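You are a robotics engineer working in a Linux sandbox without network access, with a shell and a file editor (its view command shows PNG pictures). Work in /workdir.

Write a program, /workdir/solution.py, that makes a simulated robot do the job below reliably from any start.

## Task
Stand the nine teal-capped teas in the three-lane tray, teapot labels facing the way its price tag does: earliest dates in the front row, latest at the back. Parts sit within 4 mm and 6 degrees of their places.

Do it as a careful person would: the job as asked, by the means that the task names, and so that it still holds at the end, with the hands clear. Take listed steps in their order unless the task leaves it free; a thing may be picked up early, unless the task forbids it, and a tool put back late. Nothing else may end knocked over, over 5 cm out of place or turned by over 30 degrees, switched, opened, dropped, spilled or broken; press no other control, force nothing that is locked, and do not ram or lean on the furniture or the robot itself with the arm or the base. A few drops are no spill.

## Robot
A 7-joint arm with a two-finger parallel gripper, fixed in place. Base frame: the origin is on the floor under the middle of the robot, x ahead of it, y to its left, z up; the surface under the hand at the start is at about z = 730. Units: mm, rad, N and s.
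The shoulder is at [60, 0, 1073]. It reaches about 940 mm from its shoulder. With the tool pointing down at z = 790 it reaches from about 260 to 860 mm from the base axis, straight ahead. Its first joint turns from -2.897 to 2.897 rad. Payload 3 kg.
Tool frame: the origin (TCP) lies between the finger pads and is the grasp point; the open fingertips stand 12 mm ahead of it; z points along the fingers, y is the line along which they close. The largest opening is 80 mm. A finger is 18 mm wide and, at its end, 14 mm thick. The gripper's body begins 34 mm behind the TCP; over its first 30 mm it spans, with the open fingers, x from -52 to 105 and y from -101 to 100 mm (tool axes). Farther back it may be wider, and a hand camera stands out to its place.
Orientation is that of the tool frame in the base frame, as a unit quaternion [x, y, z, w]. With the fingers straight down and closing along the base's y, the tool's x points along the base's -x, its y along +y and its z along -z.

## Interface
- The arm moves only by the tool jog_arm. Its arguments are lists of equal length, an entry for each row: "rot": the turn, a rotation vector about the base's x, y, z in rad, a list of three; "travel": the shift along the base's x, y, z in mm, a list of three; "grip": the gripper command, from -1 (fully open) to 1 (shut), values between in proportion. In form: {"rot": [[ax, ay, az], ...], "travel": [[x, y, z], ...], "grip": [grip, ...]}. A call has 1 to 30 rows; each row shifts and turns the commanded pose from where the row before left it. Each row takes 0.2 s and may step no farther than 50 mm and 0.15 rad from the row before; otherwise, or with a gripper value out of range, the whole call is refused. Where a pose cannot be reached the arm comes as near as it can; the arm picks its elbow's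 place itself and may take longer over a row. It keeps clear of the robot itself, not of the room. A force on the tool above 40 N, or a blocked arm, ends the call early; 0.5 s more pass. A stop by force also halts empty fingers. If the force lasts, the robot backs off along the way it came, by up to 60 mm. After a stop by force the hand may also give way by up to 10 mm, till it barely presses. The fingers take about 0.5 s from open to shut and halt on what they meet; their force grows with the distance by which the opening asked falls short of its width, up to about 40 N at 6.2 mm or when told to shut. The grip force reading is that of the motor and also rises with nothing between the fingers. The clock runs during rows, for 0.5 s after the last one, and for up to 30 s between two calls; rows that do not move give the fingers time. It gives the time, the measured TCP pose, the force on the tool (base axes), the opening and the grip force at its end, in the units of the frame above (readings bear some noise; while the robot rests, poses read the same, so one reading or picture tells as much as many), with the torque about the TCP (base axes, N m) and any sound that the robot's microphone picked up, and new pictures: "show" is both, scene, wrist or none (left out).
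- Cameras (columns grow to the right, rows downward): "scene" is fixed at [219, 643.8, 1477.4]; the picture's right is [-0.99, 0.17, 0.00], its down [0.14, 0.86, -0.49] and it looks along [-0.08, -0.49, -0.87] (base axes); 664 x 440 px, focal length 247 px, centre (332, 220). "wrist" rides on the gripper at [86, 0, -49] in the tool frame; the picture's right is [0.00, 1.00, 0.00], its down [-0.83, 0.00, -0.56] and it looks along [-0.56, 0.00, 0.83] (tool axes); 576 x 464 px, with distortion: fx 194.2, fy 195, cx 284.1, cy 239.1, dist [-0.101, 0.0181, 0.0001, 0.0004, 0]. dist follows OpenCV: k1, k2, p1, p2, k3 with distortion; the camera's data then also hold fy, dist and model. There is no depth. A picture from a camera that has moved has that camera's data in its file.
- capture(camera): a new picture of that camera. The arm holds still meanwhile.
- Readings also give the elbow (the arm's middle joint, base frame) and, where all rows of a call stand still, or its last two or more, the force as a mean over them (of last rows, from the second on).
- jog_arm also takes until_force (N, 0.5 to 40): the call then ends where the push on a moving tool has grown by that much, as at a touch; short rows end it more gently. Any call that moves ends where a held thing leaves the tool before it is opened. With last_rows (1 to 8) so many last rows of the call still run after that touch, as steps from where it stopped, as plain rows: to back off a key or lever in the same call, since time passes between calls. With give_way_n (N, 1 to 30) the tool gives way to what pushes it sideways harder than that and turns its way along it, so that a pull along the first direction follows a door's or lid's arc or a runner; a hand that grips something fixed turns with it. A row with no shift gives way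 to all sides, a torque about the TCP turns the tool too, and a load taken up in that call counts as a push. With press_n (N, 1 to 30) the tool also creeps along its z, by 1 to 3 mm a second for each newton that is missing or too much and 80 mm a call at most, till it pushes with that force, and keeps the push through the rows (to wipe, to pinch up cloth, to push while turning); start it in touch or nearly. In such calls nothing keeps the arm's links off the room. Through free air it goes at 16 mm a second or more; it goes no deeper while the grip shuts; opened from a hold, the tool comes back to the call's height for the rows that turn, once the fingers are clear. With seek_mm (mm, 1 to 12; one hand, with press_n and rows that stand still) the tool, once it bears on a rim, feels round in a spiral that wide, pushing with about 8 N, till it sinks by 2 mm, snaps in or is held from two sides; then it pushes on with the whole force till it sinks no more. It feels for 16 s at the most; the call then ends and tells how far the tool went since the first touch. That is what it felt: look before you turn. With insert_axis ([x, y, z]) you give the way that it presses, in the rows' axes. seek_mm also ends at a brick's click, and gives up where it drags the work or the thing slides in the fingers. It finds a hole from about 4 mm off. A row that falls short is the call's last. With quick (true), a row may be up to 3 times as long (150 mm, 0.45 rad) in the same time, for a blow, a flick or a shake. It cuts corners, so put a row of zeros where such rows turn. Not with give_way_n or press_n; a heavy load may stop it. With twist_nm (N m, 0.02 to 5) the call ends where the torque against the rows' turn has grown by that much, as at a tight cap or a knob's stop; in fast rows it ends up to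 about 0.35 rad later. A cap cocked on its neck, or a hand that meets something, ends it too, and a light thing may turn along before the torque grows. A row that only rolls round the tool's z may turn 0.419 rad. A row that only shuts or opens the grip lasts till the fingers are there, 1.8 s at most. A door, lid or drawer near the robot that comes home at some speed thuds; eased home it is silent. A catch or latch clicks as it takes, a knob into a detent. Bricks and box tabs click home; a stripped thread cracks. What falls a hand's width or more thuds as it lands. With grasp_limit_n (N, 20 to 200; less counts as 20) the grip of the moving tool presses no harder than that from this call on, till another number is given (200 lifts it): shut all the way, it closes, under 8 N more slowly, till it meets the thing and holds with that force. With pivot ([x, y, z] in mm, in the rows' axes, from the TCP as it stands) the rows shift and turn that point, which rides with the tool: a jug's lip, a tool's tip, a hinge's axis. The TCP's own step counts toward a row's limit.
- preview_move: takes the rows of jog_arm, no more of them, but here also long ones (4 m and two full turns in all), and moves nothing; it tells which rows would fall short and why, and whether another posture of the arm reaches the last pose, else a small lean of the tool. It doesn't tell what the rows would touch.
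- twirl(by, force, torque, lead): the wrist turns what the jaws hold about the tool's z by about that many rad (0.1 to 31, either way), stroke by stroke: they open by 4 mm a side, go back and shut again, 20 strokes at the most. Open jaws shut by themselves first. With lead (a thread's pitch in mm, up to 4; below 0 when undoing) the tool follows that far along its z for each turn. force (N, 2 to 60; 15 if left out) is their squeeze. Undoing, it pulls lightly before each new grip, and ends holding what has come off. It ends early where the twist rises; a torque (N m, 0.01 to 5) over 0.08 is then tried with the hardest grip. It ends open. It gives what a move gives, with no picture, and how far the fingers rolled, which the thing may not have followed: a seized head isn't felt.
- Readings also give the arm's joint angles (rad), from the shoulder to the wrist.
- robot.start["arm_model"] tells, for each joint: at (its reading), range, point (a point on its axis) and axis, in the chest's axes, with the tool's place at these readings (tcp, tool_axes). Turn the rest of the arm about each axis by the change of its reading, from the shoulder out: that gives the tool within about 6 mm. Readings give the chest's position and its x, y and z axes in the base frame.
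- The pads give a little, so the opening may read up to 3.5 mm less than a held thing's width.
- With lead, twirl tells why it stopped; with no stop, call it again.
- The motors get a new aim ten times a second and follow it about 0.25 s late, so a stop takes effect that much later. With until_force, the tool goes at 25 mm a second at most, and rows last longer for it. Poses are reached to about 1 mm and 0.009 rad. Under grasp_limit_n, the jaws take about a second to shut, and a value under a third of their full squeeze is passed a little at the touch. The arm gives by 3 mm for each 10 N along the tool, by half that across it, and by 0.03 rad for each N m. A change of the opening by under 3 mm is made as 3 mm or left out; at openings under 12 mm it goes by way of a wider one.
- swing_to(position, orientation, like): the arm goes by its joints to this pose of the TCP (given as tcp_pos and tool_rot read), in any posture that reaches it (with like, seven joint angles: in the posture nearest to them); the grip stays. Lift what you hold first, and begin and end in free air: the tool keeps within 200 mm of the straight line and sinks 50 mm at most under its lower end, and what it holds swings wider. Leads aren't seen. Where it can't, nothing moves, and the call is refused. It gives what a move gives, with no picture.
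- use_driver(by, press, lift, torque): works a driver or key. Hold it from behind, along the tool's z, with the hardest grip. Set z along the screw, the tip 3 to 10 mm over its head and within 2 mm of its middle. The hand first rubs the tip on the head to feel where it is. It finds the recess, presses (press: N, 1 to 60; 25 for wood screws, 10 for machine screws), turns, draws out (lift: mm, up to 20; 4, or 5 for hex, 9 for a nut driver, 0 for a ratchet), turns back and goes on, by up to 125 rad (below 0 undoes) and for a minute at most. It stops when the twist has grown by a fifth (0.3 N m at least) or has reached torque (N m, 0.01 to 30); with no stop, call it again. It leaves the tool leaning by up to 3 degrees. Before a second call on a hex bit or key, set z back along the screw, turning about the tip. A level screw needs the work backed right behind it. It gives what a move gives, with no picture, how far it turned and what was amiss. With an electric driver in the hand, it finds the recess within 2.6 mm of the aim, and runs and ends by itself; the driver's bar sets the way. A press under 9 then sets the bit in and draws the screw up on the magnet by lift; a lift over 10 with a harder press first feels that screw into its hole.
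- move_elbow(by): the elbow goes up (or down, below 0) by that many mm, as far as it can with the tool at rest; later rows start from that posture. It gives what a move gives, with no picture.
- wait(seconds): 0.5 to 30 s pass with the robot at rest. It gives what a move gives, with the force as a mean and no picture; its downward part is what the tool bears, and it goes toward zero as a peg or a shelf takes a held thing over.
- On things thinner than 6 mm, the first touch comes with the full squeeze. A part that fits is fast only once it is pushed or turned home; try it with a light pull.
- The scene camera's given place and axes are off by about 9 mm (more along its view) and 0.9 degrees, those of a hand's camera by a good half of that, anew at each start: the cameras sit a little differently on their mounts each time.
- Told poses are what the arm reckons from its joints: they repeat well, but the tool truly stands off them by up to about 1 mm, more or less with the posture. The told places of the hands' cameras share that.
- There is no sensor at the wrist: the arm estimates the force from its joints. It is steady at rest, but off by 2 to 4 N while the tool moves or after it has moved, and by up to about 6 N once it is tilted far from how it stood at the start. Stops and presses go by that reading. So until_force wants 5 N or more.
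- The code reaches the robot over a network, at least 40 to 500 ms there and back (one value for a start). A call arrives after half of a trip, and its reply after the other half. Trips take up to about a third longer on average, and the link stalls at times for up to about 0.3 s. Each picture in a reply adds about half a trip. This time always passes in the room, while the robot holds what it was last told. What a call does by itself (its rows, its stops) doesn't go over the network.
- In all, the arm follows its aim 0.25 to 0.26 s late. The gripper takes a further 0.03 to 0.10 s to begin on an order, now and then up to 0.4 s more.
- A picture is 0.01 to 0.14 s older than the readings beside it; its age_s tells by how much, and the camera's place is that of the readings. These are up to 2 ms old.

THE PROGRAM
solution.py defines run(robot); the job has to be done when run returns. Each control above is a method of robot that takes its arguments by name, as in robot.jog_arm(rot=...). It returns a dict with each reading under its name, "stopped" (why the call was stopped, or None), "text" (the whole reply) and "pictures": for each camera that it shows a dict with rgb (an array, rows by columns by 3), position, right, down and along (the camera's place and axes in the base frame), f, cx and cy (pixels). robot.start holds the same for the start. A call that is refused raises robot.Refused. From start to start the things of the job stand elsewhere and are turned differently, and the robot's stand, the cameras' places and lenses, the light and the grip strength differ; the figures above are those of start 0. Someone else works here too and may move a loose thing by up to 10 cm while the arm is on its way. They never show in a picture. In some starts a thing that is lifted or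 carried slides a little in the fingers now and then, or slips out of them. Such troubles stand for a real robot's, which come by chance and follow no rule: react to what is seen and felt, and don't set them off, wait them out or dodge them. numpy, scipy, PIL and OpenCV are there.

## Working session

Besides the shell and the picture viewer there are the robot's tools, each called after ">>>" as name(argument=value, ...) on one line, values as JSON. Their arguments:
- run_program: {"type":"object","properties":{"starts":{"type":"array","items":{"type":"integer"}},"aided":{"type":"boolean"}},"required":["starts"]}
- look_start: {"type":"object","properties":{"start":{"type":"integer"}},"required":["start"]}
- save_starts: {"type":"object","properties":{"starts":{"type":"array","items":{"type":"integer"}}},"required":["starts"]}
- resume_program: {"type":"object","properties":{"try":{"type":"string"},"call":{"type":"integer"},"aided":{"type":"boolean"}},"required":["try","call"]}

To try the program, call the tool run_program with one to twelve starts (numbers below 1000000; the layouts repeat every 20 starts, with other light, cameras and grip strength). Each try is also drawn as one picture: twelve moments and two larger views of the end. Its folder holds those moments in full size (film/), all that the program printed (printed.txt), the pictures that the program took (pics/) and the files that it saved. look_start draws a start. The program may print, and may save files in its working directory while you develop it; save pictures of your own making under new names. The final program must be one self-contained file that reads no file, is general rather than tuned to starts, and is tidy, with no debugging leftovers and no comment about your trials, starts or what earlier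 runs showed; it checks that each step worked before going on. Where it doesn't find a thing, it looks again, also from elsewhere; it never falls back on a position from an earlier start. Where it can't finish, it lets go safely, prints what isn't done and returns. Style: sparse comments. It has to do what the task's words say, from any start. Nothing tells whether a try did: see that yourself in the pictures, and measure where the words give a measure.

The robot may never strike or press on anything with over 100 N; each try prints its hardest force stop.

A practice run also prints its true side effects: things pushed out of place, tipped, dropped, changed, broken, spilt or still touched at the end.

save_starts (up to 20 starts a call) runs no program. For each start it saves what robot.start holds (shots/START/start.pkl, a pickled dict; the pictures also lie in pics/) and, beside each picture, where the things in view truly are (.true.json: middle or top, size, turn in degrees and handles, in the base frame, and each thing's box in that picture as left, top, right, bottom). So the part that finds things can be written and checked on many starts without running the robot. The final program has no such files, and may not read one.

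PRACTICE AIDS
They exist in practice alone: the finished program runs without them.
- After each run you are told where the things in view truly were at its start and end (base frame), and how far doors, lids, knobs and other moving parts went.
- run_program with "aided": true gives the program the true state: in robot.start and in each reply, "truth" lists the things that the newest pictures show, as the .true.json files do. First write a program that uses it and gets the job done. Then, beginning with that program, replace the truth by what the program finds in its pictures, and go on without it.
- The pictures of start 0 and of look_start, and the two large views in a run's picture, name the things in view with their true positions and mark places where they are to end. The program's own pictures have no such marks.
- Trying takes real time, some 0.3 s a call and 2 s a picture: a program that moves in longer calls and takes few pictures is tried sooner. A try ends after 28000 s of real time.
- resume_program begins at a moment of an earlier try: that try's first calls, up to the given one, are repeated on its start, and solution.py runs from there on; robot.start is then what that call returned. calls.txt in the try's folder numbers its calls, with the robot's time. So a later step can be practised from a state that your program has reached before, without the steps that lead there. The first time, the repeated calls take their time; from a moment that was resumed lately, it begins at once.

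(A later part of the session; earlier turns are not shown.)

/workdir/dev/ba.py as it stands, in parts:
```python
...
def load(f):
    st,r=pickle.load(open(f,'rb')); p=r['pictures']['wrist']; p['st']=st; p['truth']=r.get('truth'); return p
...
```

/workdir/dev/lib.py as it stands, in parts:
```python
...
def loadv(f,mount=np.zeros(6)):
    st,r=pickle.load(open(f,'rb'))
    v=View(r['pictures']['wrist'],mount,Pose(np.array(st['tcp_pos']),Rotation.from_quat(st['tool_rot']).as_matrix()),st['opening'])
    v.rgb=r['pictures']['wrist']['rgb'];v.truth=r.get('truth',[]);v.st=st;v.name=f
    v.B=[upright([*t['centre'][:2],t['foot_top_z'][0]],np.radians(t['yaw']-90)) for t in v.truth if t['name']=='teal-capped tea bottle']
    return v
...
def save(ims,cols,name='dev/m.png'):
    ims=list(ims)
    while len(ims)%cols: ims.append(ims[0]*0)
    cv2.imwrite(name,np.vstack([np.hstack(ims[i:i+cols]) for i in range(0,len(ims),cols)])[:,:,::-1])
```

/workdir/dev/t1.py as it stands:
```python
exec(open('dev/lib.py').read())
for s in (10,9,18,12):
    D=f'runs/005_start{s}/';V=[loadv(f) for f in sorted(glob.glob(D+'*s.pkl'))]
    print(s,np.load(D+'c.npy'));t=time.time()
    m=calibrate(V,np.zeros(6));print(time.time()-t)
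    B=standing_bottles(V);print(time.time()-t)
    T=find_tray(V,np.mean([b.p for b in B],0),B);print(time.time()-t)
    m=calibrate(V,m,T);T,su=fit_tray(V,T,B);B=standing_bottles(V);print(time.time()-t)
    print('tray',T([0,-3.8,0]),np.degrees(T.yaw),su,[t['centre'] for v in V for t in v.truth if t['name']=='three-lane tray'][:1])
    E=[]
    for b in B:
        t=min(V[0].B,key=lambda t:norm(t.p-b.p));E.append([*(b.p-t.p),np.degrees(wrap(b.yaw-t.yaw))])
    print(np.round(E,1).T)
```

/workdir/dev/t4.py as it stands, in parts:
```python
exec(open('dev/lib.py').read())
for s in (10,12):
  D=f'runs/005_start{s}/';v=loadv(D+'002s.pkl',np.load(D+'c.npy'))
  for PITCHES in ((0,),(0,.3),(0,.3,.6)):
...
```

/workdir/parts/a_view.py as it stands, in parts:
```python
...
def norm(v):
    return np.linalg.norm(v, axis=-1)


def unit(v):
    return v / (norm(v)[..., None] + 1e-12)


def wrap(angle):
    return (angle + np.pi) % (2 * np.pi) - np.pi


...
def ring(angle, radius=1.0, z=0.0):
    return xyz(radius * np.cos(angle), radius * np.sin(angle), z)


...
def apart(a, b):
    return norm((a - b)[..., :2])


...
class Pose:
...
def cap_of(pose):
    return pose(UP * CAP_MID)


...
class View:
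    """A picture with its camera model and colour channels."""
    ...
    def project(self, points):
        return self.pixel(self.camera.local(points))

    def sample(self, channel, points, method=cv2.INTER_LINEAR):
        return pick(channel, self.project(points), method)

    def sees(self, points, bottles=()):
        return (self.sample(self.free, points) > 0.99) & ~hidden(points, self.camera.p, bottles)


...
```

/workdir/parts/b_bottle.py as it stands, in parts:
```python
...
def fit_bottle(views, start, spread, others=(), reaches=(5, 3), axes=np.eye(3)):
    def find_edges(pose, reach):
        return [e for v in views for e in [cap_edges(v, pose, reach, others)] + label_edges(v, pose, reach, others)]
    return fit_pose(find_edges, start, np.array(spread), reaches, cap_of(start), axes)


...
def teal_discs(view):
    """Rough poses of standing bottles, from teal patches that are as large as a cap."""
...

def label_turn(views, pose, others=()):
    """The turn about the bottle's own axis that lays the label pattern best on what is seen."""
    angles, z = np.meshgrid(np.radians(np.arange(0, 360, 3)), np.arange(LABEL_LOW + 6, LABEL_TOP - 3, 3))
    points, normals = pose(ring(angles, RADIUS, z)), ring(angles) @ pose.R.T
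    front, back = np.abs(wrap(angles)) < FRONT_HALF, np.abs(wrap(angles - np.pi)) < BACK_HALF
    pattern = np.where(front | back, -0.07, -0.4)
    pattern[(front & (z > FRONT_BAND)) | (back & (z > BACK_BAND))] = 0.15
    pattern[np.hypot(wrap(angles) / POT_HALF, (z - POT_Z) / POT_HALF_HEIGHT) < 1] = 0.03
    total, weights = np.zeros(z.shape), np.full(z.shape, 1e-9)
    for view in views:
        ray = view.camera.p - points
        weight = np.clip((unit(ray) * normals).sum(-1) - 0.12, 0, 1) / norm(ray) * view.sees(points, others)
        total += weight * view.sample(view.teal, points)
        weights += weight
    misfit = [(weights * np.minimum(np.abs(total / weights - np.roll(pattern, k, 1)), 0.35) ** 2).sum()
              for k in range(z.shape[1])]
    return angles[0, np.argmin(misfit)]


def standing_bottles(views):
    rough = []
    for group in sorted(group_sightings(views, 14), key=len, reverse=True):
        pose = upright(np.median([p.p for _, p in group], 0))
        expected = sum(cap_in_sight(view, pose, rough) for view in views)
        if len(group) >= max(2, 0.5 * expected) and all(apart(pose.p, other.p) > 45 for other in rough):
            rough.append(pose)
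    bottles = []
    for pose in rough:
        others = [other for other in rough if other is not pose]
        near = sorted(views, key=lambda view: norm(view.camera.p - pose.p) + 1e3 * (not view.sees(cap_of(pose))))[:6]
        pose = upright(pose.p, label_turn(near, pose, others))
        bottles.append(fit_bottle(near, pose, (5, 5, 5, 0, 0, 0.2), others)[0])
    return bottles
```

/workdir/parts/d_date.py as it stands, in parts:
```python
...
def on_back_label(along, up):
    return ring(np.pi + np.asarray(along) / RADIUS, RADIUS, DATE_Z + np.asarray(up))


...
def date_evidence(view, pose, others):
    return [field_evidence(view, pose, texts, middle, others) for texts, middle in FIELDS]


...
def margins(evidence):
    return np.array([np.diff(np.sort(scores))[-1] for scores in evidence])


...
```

```bash
cd /workdir && python dev/t1.py; head -2 runs/006_start12/printed.txt | cut -c1-900; tail -n +20 runs/005_start10/solution.py
```

```text
10 [ 0.8971  1.5422 -1.3881 -0.007  -0.0039 -0.0025]
   # calib [ 0.4401  0.2223 -0.7221 -0.0071 -0.0058 -0.0028] wobble [0.0435 0.064  0.0342 0.0001 0.0001 0.0001] 8
2.4291207790374756
3.996694326400757
   # tray 1.429449200630188 0.9246153846153846
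10.945899486541748
   # calib [ 0.376   0.8041 -1.1197 -0.0054 -0.0054 -0.0024] wobble [0.0783 0.1038 0.0904 0.0002 0.0003 0.0002] 7
14.493566751480103
tray [399.0686 300.3879 738.8696] -44.95209012128192 0.9254419677171407 [[399.0, 300.0, 753.0]]
[[  -0.3   -0.8   -0.    -0.2   -0.8    0.    -0.6   -0.1   -0.2]
 [  -0.3    0.     0.2    0.3    0.7    0.5   -0.2   -0.1   -0. ]
 [   0.4    0.2    0.     0.2    0.2    0.2   -0.6   -0.1   -0.3]
 [  -0.     0.4    0.8    0.    -0.8    0.    -0.1 -161.2    0.6]]
9 [-2.8752  0.7581 10.4913 -0.0027  0.0011  0.0041]
   # calib [-3.6017  2.4895  5.8963 -0.008   0.0038  0.0049] wobble [0.0518 0.0566 0.0405 0.0001 0.0001 0.0001] 6
1.3119010925292969
2.2806015014648438
   # tray 1.111019492149353 0.6970560303893637
8.592512607574463
   # calib [-3.0666  1.4234 10.6022  0.0001  0.0012  0.0032] wobble [0.0835 0.1222 0.1192 0.0002 0.0003 0.0003] 7
12.282053232192993
tray [435.0047 264.9024 739.0321] -44.9776528092238 0.945179584120983 [[435.0, 265.0, 753.0]]
[[ 0.3  0.5  0.7  0.7  0.   0.   0.2  0.5]
 [-0.4  0.  -0.   0.1  0.2  0.1 -0.3  0.3]
 [ 0.1  0.2  0.1  0.2  0.3  0.8  0.6  0.5]
 [ 0.  -0.1  0.1 -0.6  0.3 -0.5  0.4 -0.1]]
18 [ 2.2867  0.391   2.6613  0.0008  0.0039 -0.0177]
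   # calib [ 1.783   1.851  -0.7336 -0.0019  0.003  -0.0177] wobble [0.0242 0.1348 0.0621 0.0003 0.0001 0.0001] 8
1.79892897605896
2.8367552757263184
   # tray 1.2688980102539062 0.8998344370860927
9.432907342910767
   # calib [ 1.8141  1.2786  2.0912  0.0034  0.0032 -0.0175] wobble [0.0421 0.2145 0.1213 0.0004 0.0001 0.0002] 8
16.48358702659607
tray [500.3564 -69.8359 739.0809] 89.99596144218164 0.9391727493917275 [[494.0, -70.0, 753.0]]
[[   0.2   -0.1   -0.     0.1    0.1    0.2    0.2   -0.3    0.3]
 [   0.8    0.2   -0.1    0.7    0.6    0.7    0.5    0.4   -0. ]
 [   0.1   -0.2   -0.2   -0.1   -0.5    0.1   -0.3    0.1   -0.1]
 [  -0.1   -0.2   -0.8   -0.8  160.5   -0.4   -0.5 -161.8   -0.6]]
12 [ 0.8631  4.365  -4.4828 -0.0067 -0.0086  0.0029]
   # calib [ 0.4625  2.6048 -1.0804 -0.0053 -0.0078  0.0026] wobble [0.0343 0.0681 0.0814 0.0001 0.0001 0.    ] 7
1.4149599075317383
2.389242172241211
   # tray 1.0176328420639038 0.9780876494023905
9.21266770362854
   # calib [ 0.5503  4.7899 -4.5654 -0.0045 -0.0082  0.0025] wobble [0.0896 0.1156 0.0746 0.0003 0.0002 0.0001] 7
12.815988540649414
tray [540.6926 369.6305 738.5333] -45.0522375444127 0.9780876494023905 [[541.0, 371.0, 753.0]]
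[[  -0.4    0.8   -0.5   -0.5    0.2    0.4    0.9    1.1   -0.6]
 [  -0.7   -1.6   -1.1   -1.3   -0.4   -0.5   -0.4   -1.1   -1.5]
 [   0.4   -0.2    0.2    0.2   -0.3   -0.3   -0.4    0.1    0. ]
 [-161.2   -0.3    0.3   -0.1   -0.3   -1.2   -0.2   -0.1   -0. ]]
{'stopped': None, 'text': 'would fall short: row 1 (row 1: the arm is stretched; short by 478.0 mm and 0.0 rad; no clear posture reaches the last pose from here)', 'would fall short': 'row 1 (row 1: the arm is stretched; short by 478.0 mm and 0.0 rad; no clear posture reaches the last pose from here)', 'truth': [{'name': 'teal-capped tea bottle', 'centre': [294.0, 710.0, 807.0], 'size': [58.0, 56.0, 146.0], 'yaw': 148.0, 'tilt': 0, 'foot_top_z': [734.0, 880.0]}, {'name': 'teal-capped tea bottle', 'centre': [350.0, 638.0, 807.0], 'size': [58.0, 56.0, 146.0], 'yaw': 23.0, 'tilt': 0, 'foot_top_z': [734.0, 880.0]}, {'name': 'teal-capped tea bottle', 'centre': [406.0, 567.0, 807.0], 'size': [58.0, 56.0, 146.0], 'yaw': 108.0, 'tilt': 0, 'foot_top_z': [734.0, 880.0]}, {'name': 'teal-capped tea bottle', 'centre': [253.0, 620.0, 807.0], 'size': [58.0, 56.0, 146.0], 'yaw': -172.0, 'tilt': 0, 'foot
{'stopped': None, 'text': 'every row is in reach', 'every row is in reach': '', 'truth': [{'name': 'teal-capped tea bottle', 'centre': [294.0, 710.0, 807.0], 'size': [58.0, 56.0, 146.0], 'yaw': 148.0, 'tilt': 0, 'foot_top_z': [734.0, 880.0]}, {'name': 'teal-capped tea bottle', 'centre': [350.0, 638.0, 807.0], 'size': [58.0, 56.0, 146.0], 'yaw': 23.0, 'tilt': 0, 'foot_top_z': [734.0, 880.0]}, {'name': 'teal-capped tea bottle', 'centre': [406.0, 567.0, 807.0], 'size': [58.0, 56.0, 146.0], 'yaw': 108.0, 'tilt': 0, 'foot_top_z': [734.0, 880.0]}, {'name': 'teal-capped tea bottle', 'centre': [253.0, 620.0, 807.0], 'size': [58.0, 56.0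, 146.0], 'yaw': -172.0, 'tilt': 0, 'foot_top_z': [734.0, 880.0]}, {'name': 'teal-capped tea bottle', 'centre': [309.0, 548.0, 807.0], 'size': [58.0, 56.0, 146.0], 'yaw': 133.0, 'tilt': 0, 'foot_top_z': [734.0, 880.0]}, {'name': 'teal-capped tea bottle', 'centre': 
        R=Rot.from_quat(s.st['tool_rot']).as_matrix()
        e=s.st['tcp_pos']-s.p; er=Rot.from_matrix(R@ori(psi,t).T).as_rotvec()
        print('go',np.round(p),np.round(e,1),np.round(er*1000),s.st['joint angles'],s.st['contact_force'],s.st['opening'],s.st['clock'],s.st['stopped'])
        if s.st['stopped'] or np.linalg.norm(e)>4 or np.linalg.norm(er)>.03:
            if not k: print('ODD',s.st['text'])
            s.p=np.array(s.st['tcp_pos']); a=Rot.from_matrix(R@DOWN).as_euler('ZYX'); s.psi=psi+wrap(a[0]-psi); s.t=-a[1]
            if abs(a[2])>.01: s.r.jog_arm(rot=[list(np.clip(Rot.from_matrix(ori(s.psi,s.t)@R.T).as_rotvec(),-.08,.08))],travel=[[0,0,0]],grip=[s.g])
    def grip(s,g):
        s.g=g; s.st=s.r.jog_arm(rot=[[0,0,0]],travel=[[0,0,0]],grip=[g]); print('grip',g,s.st['opening'],s.st['grasp_force'],s.st['contact_force'],s.st['tcp_pos'])
    def pic(s,name,cam='wrist'):
        r=s.r.capture(camera=cam); s.n+=1
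        pickle.dump((s.st,r),open(f'{s.n:03d}{name}.pkl','wb'))
        b=[t for t in r['truth'] if t['name']=='teal-capped tea bottle']
        new=[(t['centre'],t['yaw'],t['tilt']) for t in b]
        print('pic',s.n,name,len(b),[x for x in new if x not in getattr(s,'old',[])]); s.old=new
        return b
def fit(psi,p):
    az=np.arctan2(p[1],p[0]-60); return az+.785+np.clip(wrap(psi-az-.785),-2.7,2.7)
def run(robot):
    h=H(robot); B=h.pic('s')
    C=np.array([b['centre'] for b in B]); C[:,2]=0
    def look(P,d,z,psi,t,name):
        h.go(np.array([P[0],P[1],z])-d*U(psi)-ori(psi,t)@CAM,psi,t); return h.pic(name)
    L,R=C[:5].mean(0),C[5:].mean(0);M=(L+R)/2
    az=lambda p:np.arctan2(p[1],p[0]-60)
    look(M,160,1120,az(M),0,'s')
    r=robot.capture(camera='wrist');T=[t for t in r['truth']+robot.start['truth'] if t['name']=='three-lane tray']
    look(L,110,1060,az(L)-1,-.1,'s');look(L,110,1060,az(L)+1.5,-.1,'s')
    look(M,40,1010,az(M)+1.6,-.3,'s');look(M,130,1030,az(M)+3.1,0,'s')
    look(R,110,1060,az(R)+1,-.1,'s');look(R,110,1060,az(R)-1.5,-.1,'s');look(M,170,980,az(M)-1.5,.3,'s');look(M,50,1000,az(M),-.4,'s')
    r=robot.capture(camera='wrist');T+=[t for t in r['truth'] if t['name']=='three-lane tray']
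    T=T[0];print('TRAY',T); ty=rad(T['yaw']);Tc=np.array([*T['centre'][:2],0])+3.8*U(ty+np.pi/2)
    for i,b in enumerate(B):
        a=rad(b['yaw']-90)
        for k,o in enumerate((-.5,.1,.7)):
            psi=fit(a+o,C[i])
            if k==0 or abs(psi-h.psi)>1.5: h.go([*h.p[:2],950]);h.go(C[i]+[0,0,950],psi)
            look(C[i],118,917,psi,.45,f'd{i}')
    h.go([*h.p[:2],950])
    for k,i in enumerate((4,3,2,1,0,8,7,5,6)):
        S=Tc+64.7*(k%3-1)*U(ty)+60.3*(1-k//3)*U(ty+np.pi/2)
        for it in range(3):
            b=B[i];c=np.array([*b['centre'][:2],0]);turn=ty-rad(b['yaw'])
            opts=[]
            for q in range(4):
                e=ty+np.pi/4+q*np.pi/2
                m0,m1=wrap(e-turn-az(c)-.785),wrap(e-az(S)-.785)
                opts.append((max(abs(m0),abs(m1)),az(c)+.785+m0,az(S)+.785+m1))
            _,p0,p1=min(opts)
            h.go(c+[0,0,940],p0);B=h.pic(f'p{i}')
            if B[i]['centre']==b['centre']: break
        if B[i]['tilt']>5: continue
        h.go(c+[0,0,b['foot_top_z'][0]+139],step=25);h.grip(1);h.pic(f'g{i}')
        h.go(c+[0,0,1045],step=35);h.pic(f'l{i}')
        h.go(S+[0,0,1045],p1)
        h.go(S+[0,0,920],step=30);B=h.pic(f'c{i}')
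        if h.st['opening']<30:
            print('LOST');h.grip(-1);h.go(S+[0,0,1045]);B=h.pic('x');h.pic('y','scene');continue
        for _ in range(2): h.go(h.p+(S+[0,0,920]-h.st['tcp_pos'])); print('  resid',np.round(S+[0,0,920]-h.st['tcp_pos'],1))
        h.go(h.p-[0,0,48],step=5,until_force=6)
        h.grip(.3-.7);h.go(S+[0,0,950],step=25);h.g=-1;B=h.pic(f'v{i}');print('TARGET',np.round(S,1),B[i])
```

View /workdir/runs/005_start10/film.png

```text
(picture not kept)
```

```bash
cd /workdir && cat > dev/mounts.py <<'E'
M={10:[0.376,0.8041,-1.1197,-0.0054,-0.0054,-0.0024],9:[-3.0666,1.4234,10.6022,0.0001,0.0012,0.0032],18:[1.8141,1.2786,2.0912,0.0034,0.0032,-0.0175],12:[0.5503,4.7899,-4.5654,-0.0045,-0.0082,0.0025]}
M={k:np.array(v) for k,v in M.items()}
E
cat > dev/t5.py <<'E'
exec(open('dev/lib.py').read());exec(open('dev/mounts.py').read())
ims=[]
for s in (10,18):
    D=f'runs/005_start{s}/';V=[loadv(f,M[s]) for f in sorted(glob.glob(D+'*s.pkl'))]
    B=V[0].B
    for i,pose in enumerate(B):
        others=[b for b in B if b is not pose]
        near = sorted(V, key=lambda view: norm(view.camera.p - pose.p) + 1e3 * (not view.sees(cap_of(pose))))[:6]
        print(s,i,np.degrees(label_turn(near,pose,others)),np.degrees(label_turn(V,pose,others)))
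        angles, z = np.meshgrid(np.radians(np.arange(-90, 270, 1.5)), np.arange(110,15,-.75))
        points, normals = pose(ring(angles, RADIUS, z)), ring(angles) @ pose.R.T
        tot=0;W=1e-9;tt=0
        for view in near:
            ray = view.camera.p - points
            w = np.clip((unit(ray) * normals).sum(-1) - 0.12, 0, 1) / norm(ray) * view.sees(points, others)
            tot=tot+w[...,None]*np.stack([view.sample(view.rgb[...,c].astype(np.float32),points) for c in range(3)],-1);W=W+w
            tt=tt+w*view.sample(view.teal,points)
        a=(tot/W[...,None]*1.5).clip(0,255).astype(np.uint8);b=np.repeat((tt/W*250+128).clip(0,255).astype(np.uint8)[...,None],3,2)
        ims.append(np.hstack([a,b]))
save(ims,3)
E
python dev/t5.py
```

```text
10 0 357.0 0.0
10 1 0.0 0.0
10 2 0.0 0.0
10 3 0.0 0.0
10 4 0.0 0.0
10 5 3.0000000000000004 3.0000000000000004
10 6 3.0000000000000004 3.0000000000000004
10 7 0.0 0.0
10 8 0.0 198.0
18 0 0.0 0.0
18 1 0.0 0.0
18 2 0.0 0.0
18 3 0.0 0.0
18 4 0.0 0.0
18 5 0.0 0.0
18 6 0.0 0.0
18 7 198.0 0.0
18 8 0.0 0.0
```

View /workdir/dev/m.png

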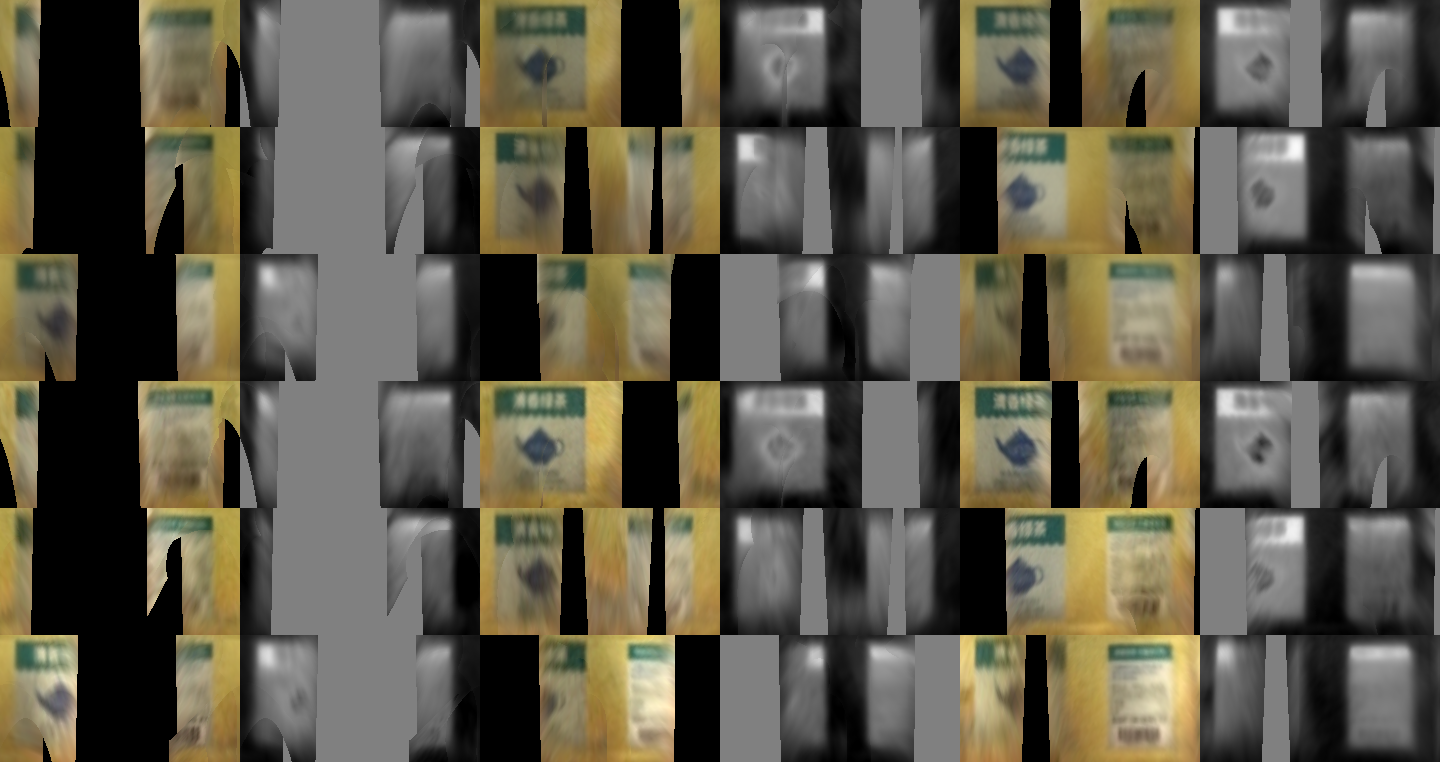

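```bash
cd /workdir && python - <<'E'
import re
s=open('parts/b_bottle.py').read()
a=s.index('def label_turn');b=s.index('def standing_bottles')
s=s[:a]+'''def label_turn(views, pose, others=()):
    """The turn about the bottle's axis that lays the labels best on what is seen, and its lead over other turns."""
    angles, z = np.meshgrid(np.radians(np.arange(0, 360, 3)), np.arange(LABEL_LOW + 6, LABEL_TOP - 3, 3))
    points, normals = pose(ring(angles, RADIUS, z)), ring(angles) @ pose.R.T
    front, back = np.abs(wrap(angles)) < FRONT_HALF, np.abs(wrap(angles - np.pi)) < BACK_HALF
    band = (front & (z > FRONT_BAND)) | (back & (z > BACK_BAND))
    pot = np.hypot(wrap(angles) / POT_HALF, (z - POT_Z) / POT_HALF_HEIGHT) < 1
    colour, shade = (np.array([np.roll(pattern, k, 1) for k in range(z.shape[1])]) for pattern in
                     (0.3 * (front | back) + 0.22 * band - 0.4, -0.5 * band - 0.7 * pot))
    misfit = np.full(z.shape[1], 1e-3)
    for view in views:
        ray = view.camera.p - points
        weight = np.clip((unit(ray) * normals).sum(-1) - 0.12, 0, 1) / norm(ray) * view.sees(points, others)
        light = np.log(view.sample(view.grey, points) + 5) - shade
        light -= (light * weight).sum(1, keepdims=True) / (weight.sum(0) + 1e-9)
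        tint = view.sample(view.teal, points) - colour
        misfit += (weight * (np.minimum(tint ** 2, 0.12) + np.minimum(light ** 2, 0.3))).sum((1, 2))
    best = angles[0, misfit.argmin()]
    return wrap(best), misfit[np.abs(wrap(angles[0] - best)) > 0.6].min() / misfit.min()


'''+s[b:]
s=s.replace("label_turn(near, pose, others))","label_turn(near, pose, others)[0])")
open('parts/b_bottle.py','w').write(s)
E
cat > dev/t5.py <<'E'
exec(open('dev/lib.py').read());exec(open('dev/mounts.py').read())
single=[]
for s in M:
    D=f'runs/005_start{s}/';V=[loadv(f,M[s]) for f in sorted(glob.glob(D+'*s.pkl'))]
    B=V[0].B;o=[]
    for i,pose in enumerate(B):
        others=[b for b in B if b is not pose]
        near = sorted(V, key=lambda view: norm(view.camera.p - pose.p) + 1e3 * (not view.sees(cap_of(pose))))[:6]
        a,l=label_turn(near,pose,others);o.append(f'{np.degrees(a):.0f}/{l:.2f}')
        for v in V: single.append(label_turn([v],pose,others))
    print(s,*o)
    o=[]
    for f in sorted(glob.glob(D+'*p?.pkl')):
        v=loadv(f,M[s]);pose=min(v.B,key=lambda b:apart(b.p,v.tool.p))
        a,l=label_turn([v],pose,[b for b in v.B if b is not pose]);o.append(f'{np.degrees(a):.0f}/{l:.2f}')
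    print('  p',*o);o=[]
    for f in sorted(glob.glob(D+'*g?.pkl')):
        v=loadv(f,M[s]);pose=min(v.B,key=lambda b:apart(b.p,v.tool.p))
        a,l=label_turn([v],pose,[b for b in v.B if b is not pose]);o.append(f'{np.degrees(a):.0f}/{l:.2f}')
    print('  g',*o)
S=np.array(single);print(np.sort(S[np.abs(S[:,0])>.2,1])[-10:],np.percentile(S[np.abs(S[:,0])<.2,1],[10,30,50,70]))
E
python dev/t5.py
```

```text
10 0/2.18 0/2.39 0/1.83 0/1.68 0/1.82 3/1.87 0/1.45 0/1.76 0/2.32
  p 0/1.43 0/1.65 0/1.35 0/1.65 0/1.43 0/1.29 0/1.57 3/1.67 0/1.61
  g 0/1.75 0/2.03 -3/1.85 0/2.14 0/1.90 -3/1.60 0/1.47 0/1.86 -3/1.73
9 0/2.25 0/1.58 0/2.36 0/2.73 0/1.99 0/1.89 0/1.32 0/1.75 0/2.50
  p 0/1.23 3/1.74 0/1.28 0/1.91 3/1.38 0/1.09 0/1.76
  g 0/1.91 0/2.42 -3/1.86 0/1.92 0/1.93 0/1.54 0/1.82
18 0/1.87 0/2.19 0/2.05 0/1.61 0/2.04 0/1.96 0/1.53 0/1.80 0/2.57
  p -3/1.71 0/1.51 -3/1.57 0/1.60 0/1.64 0/1.26 0/1.81 0/1.78 0/1.82
  g 0/1.81 0/1.81 0/1.84 0/1.92 0/1.86 0/1.55 0/1.86 0/1.94 0/2.07
12 0/2.21 0/2.21 0/1.94 -3/2.09 0/1.95 3/1.74 3/1.40 0/1.75 3/2.41
  p 0/1.53 0/1.53 -3/1.44 0/1.45 -3/1.45 -3/1.33 3/1.52
  g -3/1.96 3/1.28 -3/1.73 0/1.37 -3/1.87 -3/1.65 3/1.65
[1.0052 1.0059 1.0081 1.026  1.0278 1.0586 1.0607 1.0642 1.0654 1.2292] [1.     1.     1.2834 1.6067]
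```

```bash
cd /workdir && cat > dev/t6.py <<'E'
exec(open('dev/lib.py').read());exec(open('dev/mounts.py').read())
ims=[]
for s in (18,12):
    D=f'runs/005_start{s}/'
    for f in sorted(glob.glob(D+'*d?.pkl')):
        v=loadv(f,M[s]);i=int(f[-5]);pose=v.B[i] if len(v.B)==9 else None
        if pose is None: continue
        others=[b for b in v.B if b is not pose]
        p,su=fit_bottle([v],pose,(2,2,2,0,0,.05),others)
        pixels = v.project(p(on_back_label(7 + np.array([0, 1, 0]), [0, 0, -1])));J=(pixels[1:]-pixels[0]).T
        q=np.linalg.svd(J)[1][1]
        if q<1.0 or not v.sees(p(on_back_label(np.array([0,14]),0)),others).all(): continue
        g=np.meshgrid(np.arange(-28,28,.1),np.arange(6,-6,-.1))
        im=v.sample(v.grey,p(on_back_label(*g)),cv2.INTER_LANCZOS4)
        im=cv2.normalize(im,None,0,255,cv2.NORM_MINMAX)
        ims.append(np.repeat(im[...,None],3,2).astype(np.uint8))
        print(f,round(su,2),round(q,2),np.round(p.p-pose.p,1),round(np.degrees(wrap(p.yaw-pose.yaw)),1))
ref=np.zeros((120,560),np.float32)
for t,m in (('27',19.6),('MAY',7),('16',-5.3),('EXP',-17)):
    k=cv2.resize(ink(t),None,fx=2.5,fy=2.5)
    ref+=cv2.warpAffine(k,np.array([[1,0,280+m*10-k.shape[1]/2],[0,1,60-k.shape[0]/2]]),(560,120))
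ref=np.repeat((255-255*ref.clip(0,1))[...,None],3,2).astype(np.uint8)
save([ref,ref]+ims[:18],2)
E
python dev/t6.py
```

```text
(no output)
```

View /workdir/dev/m.png

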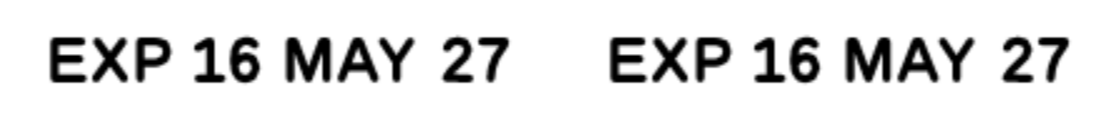

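```bash
cd /workdir && ls runs/004_start0 runs/003_start0 | tr '\n' ' '; cat > dev/t6.py <<'E'
exec(open('dev/lib.py').read());exec(open('dev/mounts.py').read())
ims=[]
m=np.load('runs/004_start0/c.npy') if glob.glob('runs/004_start0/c.npy') else np.load('runs/003_start0/c.npy')
for f in sorted(glob.glob('runs/004_start0/h*.pkl')+glob.glob('runs/003_start0/b?d.pkl')):
    v=loadv(f,m)
    for pose in v.B:
        others=[b for b in v.B if b is not pose]
        pixels = v.project(pose(on_back_label(7 + np.array([0, 1, 0]), [0, 0, -1])));J=(pixels[1:]-pixels[0]).T
        q=np.linalg.svd(J)[1][1]
        if q<.9 or np.linalg.det(J)<0 or not v.sees(pose(on_back_label(np.array([0,14]),0)),others).all(): continue
        p,su=fit_bottle([v],pose,(2,2,2,0,0,.05),others)
        g=np.meshgrid(np.arange(-28,28,.1),np.arange(6,-6,-.1))
        im=v.sample(v.grey,p(on_back_label(*g)),cv2.INTER_LANCZOS4)
        im=cv2.normalize(im,None,0,255,cv2.NORM_MINMAX)
        ims.append(np.repeat(im[...,None],3,2).astype(np.uint8))
        print(f,round(su,2),round(q,2),np.round(p.p-pose.p,1),round(np.degrees(wrap(p.yaw-pose.yaw)),1))
        t=time.time();print(margins(date_evidence(v,p,others)),time.time()-t)
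ref=np.zeros((120,560),np.float32)
for t,m in (('27',19.6),('MAY',7),('16',-5.3),('EXP',-17)):
    k=cv2.resize(ink(t),None,fx=2.5,fy=2.5)
    ref+=cv2.warpAffine(k,np.array([[1,0,280+m*10-k.shape[1]/2],[0,1,60-k.shape[0]/2]]),(560,120))
ref=np.repeat((255-255*ref.clip(0,1))[...,None],3,2).astype(np.uint8)
save([ref,ref]+ims[:18],2)
E
python dev/t6.py
```

```text
runs/003_start0: b0a.pkl b0b.pkl b0c.pkl b0d.pkl b0e.pkl b1a.pkl b1b.pkl b1c.pkl b1d.pkl b1e.pkl b2a.pkl b2b.pkl b2c.pkl b2d.pkl b2e.pkl b3a.pkl b3b.pkl b3c.pkl b3d.pkl b3e.pkl c.npy calls.txt film film.png pics printed.txt solution.py t0.pkl t1.pkl t2.pkl t3.pkl  runs/004_start0: c.npy calls.txt film film.png g0.pkl g1.pkl g2.pkl g3.pkl g4.pkl g5.pkl g6.pkl g7.pkl g8.pkl g9.pkl h00.pkl h01.pkl h02.pkl h03.pkl h04.pkl h05.pkl h06.pkl h07.pkl h08.pkl h09.pkl h10.pkl h11.pkl h12.pkl h13.pkl h14.pkl h15.pkl pics printed.txt solution.py t00.pkl t01.pkl t02.pkl t03.pkl t04.pkl t05.pkl t06.pkl t07.pkl t08.pkl t09.pkl t10.pkl t11.pkl t12.pkl t13.pkl t14.pkl runs/003_start0/b0d.pkl 0.88 1.1 [-0.6 -0.2  0.2] -0.0
   # field [('27', 0.895), ('37', 0.879), ('22', 0.869)] [1.76 0.72] 1
   # field [('AUG', 0.883), ('APR', 0.762), ('MAY', 0.747)] [1.76 1.1 ] 1
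   # field [('20', 0.933), ('30', 0.926), ('26', 0.913)] [1.76 1.11] 1
[0.3737 4.2473 0.5578] 0.4119839668273926
runs/003_start0/b3d.pkl 0.87 1.14 [-0.6  1.  -0. ] 0.2
   # field [('27', 0.913), ('37', 0.881), ('22', 0.854)] [1.75 0.82] 0
   # field [('MAR', 0.841), ('MAY', 0.746), ('APR', 0.705)] [1.74 1.14] 2
   # field [('12', 0.918), ('22', 0.884), ('11', 0.878)] [1.75 1.06] 1
[1.0404 2.9836 1.909 ] 0.4204416275024414
runs/004_start0/h02.pkl 0.8 1.22 [0.3 0.9 0.8] -0.4
   # field [('27', 0.896), ('37', 0.891), ('22', 0.873)] [1.43 0.88] 0
   # field [('AUG', 0.915), ('APR', 0.77), ('MAY', 0.746)] [1.41 1.23] 1
   # field [('20', 0.944), ('30', 0.93), ('29', 0.922)] [1.41 1.24] 1
[0.1921 7.4978 1.6393] 0.40538907051086426
runs/004_start0/h02.pkl 0.98 1.19 [-0.8  1.2  1.1] 0.7
   # field [('27', 0.927), ('37', 0.884), ('22', 0.859)] [2.13 1.06] 0
   # field [('MAY', 0.931), ('MAR', 0.766), ('JUN', 0.604)] [1.84 1.19] 0
   # field [('16', 0.946), ('18', 0.92), ('26', 0.917)] [1.57 1.09] 1
[2.5399 8.4852 2.1532] 0.4061729907989502
runs/004_start0/h03.pkl 0.67 1.38 [-0.   0.8  0.1] -0.1
   # field [('37', 0.908), ('27', 0.905), ('22', 0.876)] [1.47 0.96] 0
   # field [('AUG', 0.895), ('APR', 0.75), ('MAY', 0.7)] [1.52 1.37] 1
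   # field [('20', 0.93), ('26', 0.9), ('30', 0.896)] [1.53 1.39] 1
[0.1772 8.0606 3.4094] 0.4135603904724121
runs/004_start0/h03.pkl 0.98 1.33 [ 3.4  0.2 -0.1] 0.2
   # field [('MAY', 0.932), ('MAR', 0.753), ('APR', 0.562)] [2.28 1.31] 0
   # field [('16', 0.971), ('18', 0.947), ('19', 0.929)] [1.72 1.26] 0
[ 0.     10.8545  3.9704] 0.28373074531555176
runs/004_start0/h04.pkl 0.6 1.62 [-0.6  0.4  0. ] 0.9
   # field [('27', 0.894), ('22', 0.85), ('37', 0.829)] [1.89 1.08] 0
   # field [('AUG', 0.88), ('APR', 0.718), ('MAY', 0.694)] [1.98 1.62] 1
   # field [('20', 0.913), ('30', 0.878), ('29', 0.872)] [1.98 1.64] 1
[ 1.9768 10.9693  4.5259] 0.3172729015350342
runs/004_start0/h05.pkl 0.76 1.14 [-0.8 -0.4  0.8] -2.0
   # field [('27', 0.858), ('25', 0.846), ('22', 0.843)] [1.78 0.79] 0
   # field [('AUG', 0.862), ('APR', 0.773), ('MAY', 0.721)] [1.78 1.17] 1
   # field [('20', 0.941), ('29', 0.924), ('26', 0.919)] [1.78 1.15] 1
[0.2418 3.3401 1.6093] 0.31612396240234375
```

View /workdir/dev/m.png

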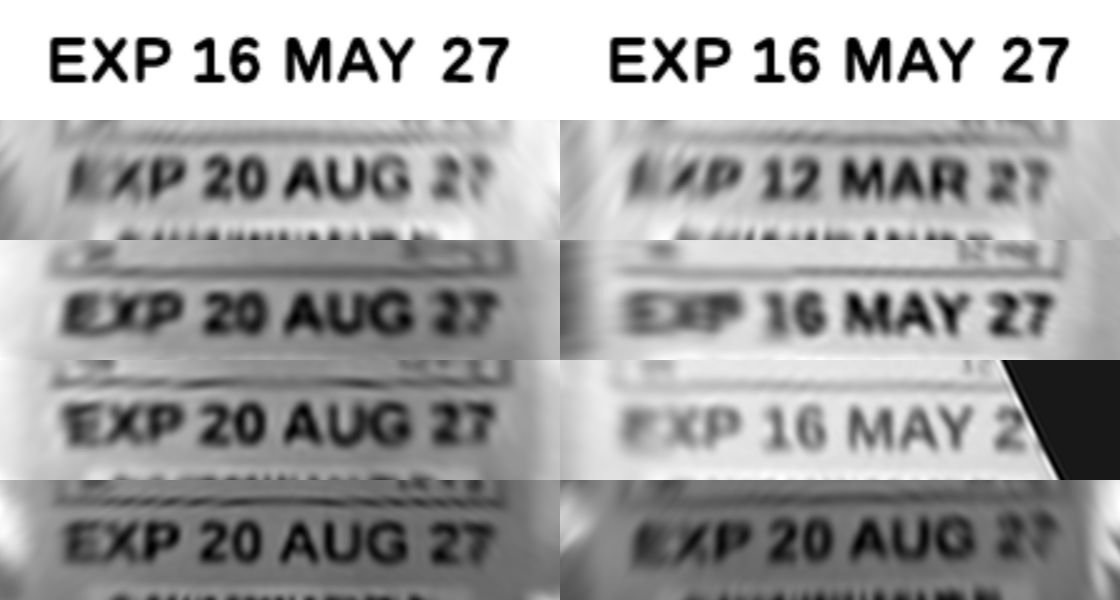

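```bash
cd /workdir && grep -n -A26 "pic 48" runs/005_start10/printed.txt | cut -c1-230; grep resid runs/005_start*/printed.txt | awk '{printf "%s ", substr($0, index($0,"["))} NR%6==0{print ""}'
```

```text
137:pic 48 p2 9 []
138-go [266. 456. 873.] [ 0.1 -1.  -0.1] [-1.  2. -2.] [-0.225, 0.92, 1.374, 2.304, -1.148, 1.023, -0.709] [0.7, 0.7, 1.8] 80.0 199.1 None
139-grip 1 39.5 28.3 [0.9, 1.1, 1.7] [266.2, 455.1, 873.0]
140-pic 49 g2 9 [([164.0, 606.0, 807.0], 144.0, 0)]
141-go [ 266.  456. 1045.] [ 0.5 -1.2  0.1] [-3.  3. -2.] [-0.426, 0.86, 1.805, 2.201, -0.859, 1.328, -0.829] [0.1, -1.0, -6.4] 39.5 202.3 None
142-pic 50 l2 9 [([266.0, 455.0, 979.0], 104.0, 0)]
143-go [ 490.  300. 1045.] [0.3 0.3 0.2] [ 6. -8.  2.] [-1.002, 0.443, 1.714, 2.171, -0.501, 1.086, 0.972] [-1.6, 0.7, -4.1] 39.5 207.0 None
144-go [490. 300. 920.] [ 1.1  0.1 -0.2] [4. 0. 0.] [-0.642, 0.508, 1.264, 2.265, -0.674, 0.831, 1.073] [-0.8, -1.4, -2.4] 39.5 208.6 None
145-pic 51 c2 9 [([491.0, 300.0, 854.0], -45.0, 0)]
146-go [489. 299. 920.] [ 1.2  0.1 -0.2] [4. 0. 0.] [-0.644, 0.506, 1.265, 2.267, -0.672, 0.831, 1.073] [0.0, -0.7, -2.9] 39.5 209.5 None
147-  resid [-0.1 -0.   0. ]
148-go [489. 299. 920.] [ 1.4  0.2 -0.2] [4. 0. 0.] [-0.644, 0.506, 1.265, 2.267, -0.672, 0.831, 1.073] [0.2, -0.8, -2.9] 39.5 210.4 None
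149-  resid [-0.1 -0.   0. ]
150-go [489. 299. 872.] [0.1 0.3 6.1] [4. 0. 0.] [-0.524, 0.559, 1.119, 2.271, -0.759, 0.759, 1.127] [-0.4, 0.2, -4.2] 39.4 213.1 stopped in row 10: the force on the tool changed by as much as was asked; the commanded pose now lie
151-grip -0.39999999999999997 56.4 0.1 [-0.5, 0.1, -1.1] [489.0, 299.7, 878.4]
152-go [490. 300. 950.] [ 0.3  0.  -0.1] [4. 0. 0.] [-0.726, 0.452, 1.365, 2.258, -0.588, 0.873, 1.019] [-0.8, -0.7, -2.9] 56.4 215.3 None
153-pic 52 v2 9 [([488.0, 300.0, 812.0], -45.0, 0)]
154-TARGET [490.1 299.6   0. ] {'name': 'teal-capped tea bottle', 'centre': [488.0, 300.0, 812.0], 'size': [58.0, 56.0, 146.0], 'yaw': -45.0, 'tilt': 0, 'foot_top_z': [739.0, 885.0]}
155-go [215. 531. 940.] [-0.5  0.9  0.1] [ 0.  0. -2.] [-0.005, 0.894, 1.445, 2.11, -1.009, 1.152, -0.749] [-0.3, 1.2, -0.7] 80.0 220.1 None
156-pic 53 p1 9 []
157-go [215. 531. 873.] [-0.1  0.3 -0.7] [ 0.  2. -6.] [0.072, 0.955, 1.295, 2.122, -1.124, 1.056, -0.696] [-0.8, 1.6, 2.1] 80.0 221.5 None
158-grip 1 39.4 28.0 [-0.6, 1.9, 2.0] [215.1, 531.3, 872.6]
159-pic 54 g1 9 []
160-go [ 215.  531. 1045.] [-0.5  0.1  0. ] [ 0.  2. -6.] [-0.098, 0.824, 1.655, 2.025, -0.852, 1.325, -0.815] [-1.2, 0.6, -3.5] 39.4 225.2 None
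161-pic 55 l1 9 [([215.0, 531.0, 979.0], 19.0, 0)]
162-go [ 356.  348. 1045.] [-0.9  0.5  0.1] [-0.  3. -3.] [-0.887, 0.827, 1.929, 2.346, -0.799, 1.278, -0.087] [-0.9, 0.8, -5.0] 39.4 227.6 None
163-go [356. 348. 920.] [-0.5  1.  -0.1] [ 1.  4. -0.] [-0.723, 0.78, 1.58, 2.45, -0.99, 0.995, -0.016] [-2.7, 1.0, -1.5] 39.4 229.2 None
[ 0.4  0.5 -0.5] [ 0.2 -0.8  0.4] [-0.7  0.6  0.1] [ 0.2  0.1 -0.1] [-0.1 -0.   0. ] [-0.1 -0.   0. ] 
[-0.6  0.4 -0.3] [0.6 0.1 0.6] [ 0.7 -0.3  0.4] [-0.4  0.1 -0.5] [-0.5  0.5  0.1] [-0.2  0.5  0.1] 
[0.5 0.1 0.7] [ 0.7  0.4 -0.6] [-0.9  0.3  0. ] [0.3 0.2 0.1] [-0.1 -0.   0.1] [-0.   0.1  0.1] 
[-0.   0.6  0.6] [ 0.2  0.4 -0.4] [-0.1  1.  -1. ] [ 0.3 -0.2  0.4] [ 0.3 -0.1  0.3] [0.2 0.  0.4] 
[ 0.2 -0.4 -0.8] [ 0.2 -0.3  0.6] [-0.4  0.5  0.7] [ 0.8  0.  -1.1] [-0.1  0.6 -0.1] [-0.1  0.5 -0.1] 
[-0.8 -1.3 -0.5] [0.4 0.3 0.3] [-0.5 -0.2 -0.4] [0.2 0.4 0.5] [0.  0.8 0.1] [ 0.6 -0.1  0. ] 
[ 0.3 -0.3 -0.5] [-0.4  0.4  0.3] [ 0.2 -0.1  0. ] [ 0.2 -0.1  0. ] [-0.1 -0.1 -0.4] [ 0.   0.  -0.3] 
[ 0.5 -0.9  0. ] [-0.3  0.3  0.1] [ 0.2  0.7 -0.2] [ 0.2  0.7 -0.3] [ 0.   0.5 -0.4] [-0.1  0.3  0.8] 
[-0.2 -1.3 -0.8] [ 0.1  0.4 -0.4] [-0.6  0.2 -0.1] [0.1 0.2 0.7] [ 0.1  0.2 -0.9] [0.2 0.3 0.1] 
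[ 0.4 -0.   0. ] [-0.4 -0.3  1.1] [-0.3 -0.9  0.1] [-0.1  0.5  0.1] [-0.4  0.1  0. ] [ 0.7  0.1 -0.2] 
```

```bash
cd /workdir && cat > dev/t7.py <<'E'
exec(open('dev/lib.py').read())
for s in range(20):
    st=pickle.load(open(f'shots/{s}/start.pkl','rb'))
    import json
    tr=[t for f in glob.glob(f'shots/{s}/pics/*.true.json') for t in (lambda j: j if isinstance(j,list) else j['things'])(json.load(open(f)))]
    C=np.unique([t['centre'] for t in tr if t['name']=='teal-capped tea bottle'],axis=0)
    tool=Pose(np.array(st['tcp_pos']),Rotation.from_quat(st['tool_rot']).as_matrix())
    o=[]
    for cam in ('scene','wrist'):
        v=View(st['pictures'][cam],np.zeros(6),tool if cam=='wrist' else None)
        D=teal_discs(v);o.append([int(apart(C,d.p).min()) for d in D])
    print(s,len(C),st['tcp_pos'],C.mean(0)[:2].round(),*o)
E
python dev/t7.py
```

```text
0 9 [399.7, 275.2, 983.9] [458. 420.] [15, 16, 13, 14, 9, 11, 7, 8, 9] [25, 10, 10]
1 9 [471.3, 34.3, 1067.5] [379. 387.] [21, 19, 21, 17, 6, 6, 2, 4, 1] [5, 10, 5, 9]
2 9 [221.3, 326.3, 1006.8] [425. 296.] [7, 8, 5, 6, 1, 5, 5, 5, 6] [4, 7, 3, 3, 4]
3 9 [496.3, 92.5, 976.6] [458. 454.] [19, 16, 15, 12, 9, 7, 9, 7, 5] [6, 3]
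4 9 [213.1, 394.6, 1029.1] [354. 444.] [21, 21, 27, 21, 22, 21, 22, 24, 23] [4, 8, 7, 2]
5 9 [152.3, 372.1, 1030.1] [428. 324.] [21, 22, 21, 22, 18, 20, 20, 17, 18] [5, 12, 5, 3, 1]
6 9 [394.3, 115.7, 1031.4] [332. 432.] [18, 21, 15, 15, 12, 14, 14, 15, 17] [8, 10, 12]
7 9 [229.6, 495.4, 975.8] [476. 467.] [12, 14, 12, 14, 4, 6, 5, 6, 5] [10, 14, 14, 20]
8 9 [231.1, 424.2, 1076.4] [500. 325.] [31, 26, 33, 27, 14, 12, 13, 13, 12] [4, 3, 2, 1, 1]
9 9 [223.4, 332.9, 1036.5] [421. 279.] [9, 11, 10, 8, 10, 7, 10, 10] [6, 9, 11, 12, 14]
10 9 [471.5, 273.3, 1047.0] [372. 334.] [12, 8, 6, 6, 3, 3, 4, 3, 2] [5, 1, 2]
11 9 [332.5, 433.5, 977.9] [374. 405.] [32, 35, 31, 27, 20, 19, 18, 17, 18] [4, 7]
12 9 [413.7, 14.9, 1074.5] [516. 418.] [25, 30, 25, 24, 11, 12, 10, 10, 9] [14, 29]
13 9 [429.8, 224.5, 1014.6] [328. 314.] [17, 17, 15, 15, 16, 16, 17, 17] [5, 4, 1]
14 9 [408.5, 281.2, 1056.5] [518. 374.] [13, 14, 13, 13, 10, 10, 10, 10, 9] [5, 5, 5, 3, 16, 2]
15 9 [22.1, 429.6, 1028.6] [463. 395.] [7, 14, 5, 4, 2, 3, 3, 2, 3] [18, 35, 23]
16 9 [365.5, 423.4, 1011.4] [414. 364.] [26, 27, 22, 19, 14, 16, 14, 16, 15] [36, 13, 2, 6, 5]
17 9 [364.1, 320.9, 1032.6] [402. 308.] [25, 28, 23, 24, 16, 17, 17, 17, 15] [23, 17, 7, 13]
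18 9 [488.9, 15.3, 1061.1] [512. -46.] [10, 13, 13, 8, 20, 25, 25, 30, 15] [18, 6, 6, 3, 4, 7, 6, 6]
19 9 [-4.5, 499.1, 1040.4] [413. 395.] [22, 23, 20, 20, 12, 12, 12, 12, 13] [18, 34, 18, 17]
```

```bash
cd /workdir && python - <<'E'
import pickle,json,glob,numpy as np
for s in range(20):
    st=pickle.load(open(f'shots/{s}/start.pkl','rb'))
    tr=[t for f in glob.glob(f'shots/{s}/pics/*scene*.true.json') for t in (lambda j: j if isinstance(j,list) else j['things'])(json.load(open(f)))]
    print(s,st['chest position'],{tuple(t['foot_top_z']) for t in tr if t['name']=='teal-capped tea bottle'},[(t['centre'],t['yaw']) for t in tr if t['name']=='three-lane tray'],st['joint angles'])
print(st['arm_model']); print([(t['name'],t['centre'],t.get('size')) for t in tr if 'teal' not in t['name']])
E
```

```text
0 [0.0, -0.1, 1072.9] {(734.0, 880.0)} [([505.0, 406.0, 753.0], -45.0)] [0.672, -0.206, 0.009, 2.548, 0.002, 0.799, 0.679]
1 [0.1, -0.0, 1072.9] {(734.0, 880.0)} [] [0.07, -0.405, 0.014, 2.501, 0.005, 1.045, 0.08]
2 [0.1, 0.0, 1072.9] {(734.0, 880.0)} [([435.0, 265.0, 753.0], -45.0)] [1.096, -0.485, 0.017, 2.737, 0.01, 0.89, 1.103]
3 [-0.1, 0.1, 1072.9] {(734.0, 880.0)} [([470.0, 442.0, 753.0], -45.0)] [0.208, -0.166, 0.0, 2.525, 0.0, 0.782, 0.209]
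4 [0.1, -0.0, 1073.0] {(734.0, 880.0)} [([364.0, 406.0, 753.0], -45.0)] [1.178, -0.323, 0.023, 2.532, 0.009, 0.932, 1.194]
5 [0.1, 0.1, 1072.7] {(734.0, 880.0)} [] [1.33, -0.456, -0.002, 2.646, 0.0, 0.951, 1.328]
6 [-0.1, -0.0, 1072.9] {(734.0, 880.0)} [([364.0, 406.0, 753.0], -45.0)] [0.414, -0.567, -0.082, 2.728, -0.051, 0.976, 0.374]
7 [0.1, -0.0, 1073.0] {(734.0, 880.0)} [([470.0, 442.0, 753.0], -45.0)] [1.223, 0.051, 0.017, 2.271, -0.002, 0.82, 1.244]
8 [-0.1, -0.1, 1073.0] {(734.0, 880.0)} [] [1.176, -0.274, 0.01, 2.356, 0.002, 1.058, 1.183]
9 [-0.2, -0.1, 1072.9] {(734.0, 880.0)} [([435.0, 265.0, 753.0], -45.0)] [1.094, -0.51, 0.021, 2.67, 0.012, 0.979, 1.105]
10 [0.1, 0.0, 1072.9] {(734.0, 880.0)} [([399.0, 300.0, 753.0], -45.0)] [0.585, -0.133, 0.002, 2.286, 0.0, 0.986, 0.586]
11 [-0.0, -0.1, 1073.0] {(734.0, 880.0)} [([399.0, 371.0, 753.0], -45.0)] [1.009, 0.016, 0.002, 2.309, 0.0, 0.817, 1.011]
12 [0.1, 0.1, 1073.0] {(734.0, 880.0)} [] [0.042, -0.613, 0.002, 2.646, 0.0, 1.11, 0.044]
13 [-0.0, 0.0, 1073.1] {(734.0, 880.0)} [([328.0, 300.0, 753.0], -45.0)] [0.545, -0.272, 0.0, 2.524, 0.0, 0.892, 0.545]
14 [-0.2, -0.2, 1073.0] {(734.0, 880.0)} [([541.0, 371.0, 753.0], -45.0)] [0.656, -0.281, 0.024, 2.417, 0.002, 1.007, 0.67]
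15 [-0.0, -0.1, 1073.0] {(734.0, 880.0)} [] [1.066, -0.354, 0.576, 2.505, 0.236, 0.953, 1.478]
16 [-0.0, 0.1, 1073.0] {(734.0, 880.0)} [([435.0, 336.0, 753.0], -45.0)] [0.944, -0.005, 0.002, 2.238, 0.0, 0.909, 0.946]
17 [0.1, 0.0, 1073.0] {(734.0, 880.0)} [([435.0, 265.0, 753.0], -45.0)] [0.803, -0.271, 0.009, 2.471, 0.003, 0.939, 0.808]
18 [-0.1, -0.0, 1073.1] {(734.0, 880.0)} [([494.0, -70.0, 753.0], -90.0)] [0.033, -0.346, 0.002, 2.466, 0.0, 1.023, 0.035]
19 [0.0, 0.1, 1073.0] {(734.0, 880.0)} [] [0.656, -0.187, 1.014, 2.262, 0.19, 0.986, 1.557]
{'at': [0.65589, -0.1864, 1.01439, 2.26247, 0.18989, 0.98663, 1.55701], 'range': [[-2.86234, 2.86234], [-1.72788, 1.72788], [-2.86234, 2.86234], [0.10472, 3.03687], [-2.86234, 2.86234], [-0.57596, 3.12414], [-3.64774, 2.07694]], 'point': [[60.0, 0.0, 0.0], [60.0, 0.0, 0.0], [13.6, -35.7, 310.5], [4.8, 45.9, 318.6], [-5.7, 411.1, 174.4], [-5.7, 411.1, 174.4], [-4.5, 499.1, 67.4]], 'axis': [[0.0, 0.0, 1.0], [-0.6099, 0.7925, 0.0], [-0.1469, -0.1131, 0.9827], [-0.9834, -0.0903, -0.1574], [0.0116, 0.8341, -0.5514], [-0.9999, 0.014, 0.0001], [-0.0001, 0.0001, -1.0]], 'slides': [False, False, False, False, False, False, False], 'tcp': [-4.5, 499.1, -32.6], 'tool_axes': [[-1.0, 0.0002, 0.0001], [0.0002, 1.0, 0.0001], [-0.0001, 0.0001, -1.0]]}
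[('shallow tea case', [198.0, 579.0, 743.0], [270.0, 180.0, 26.0])]
```

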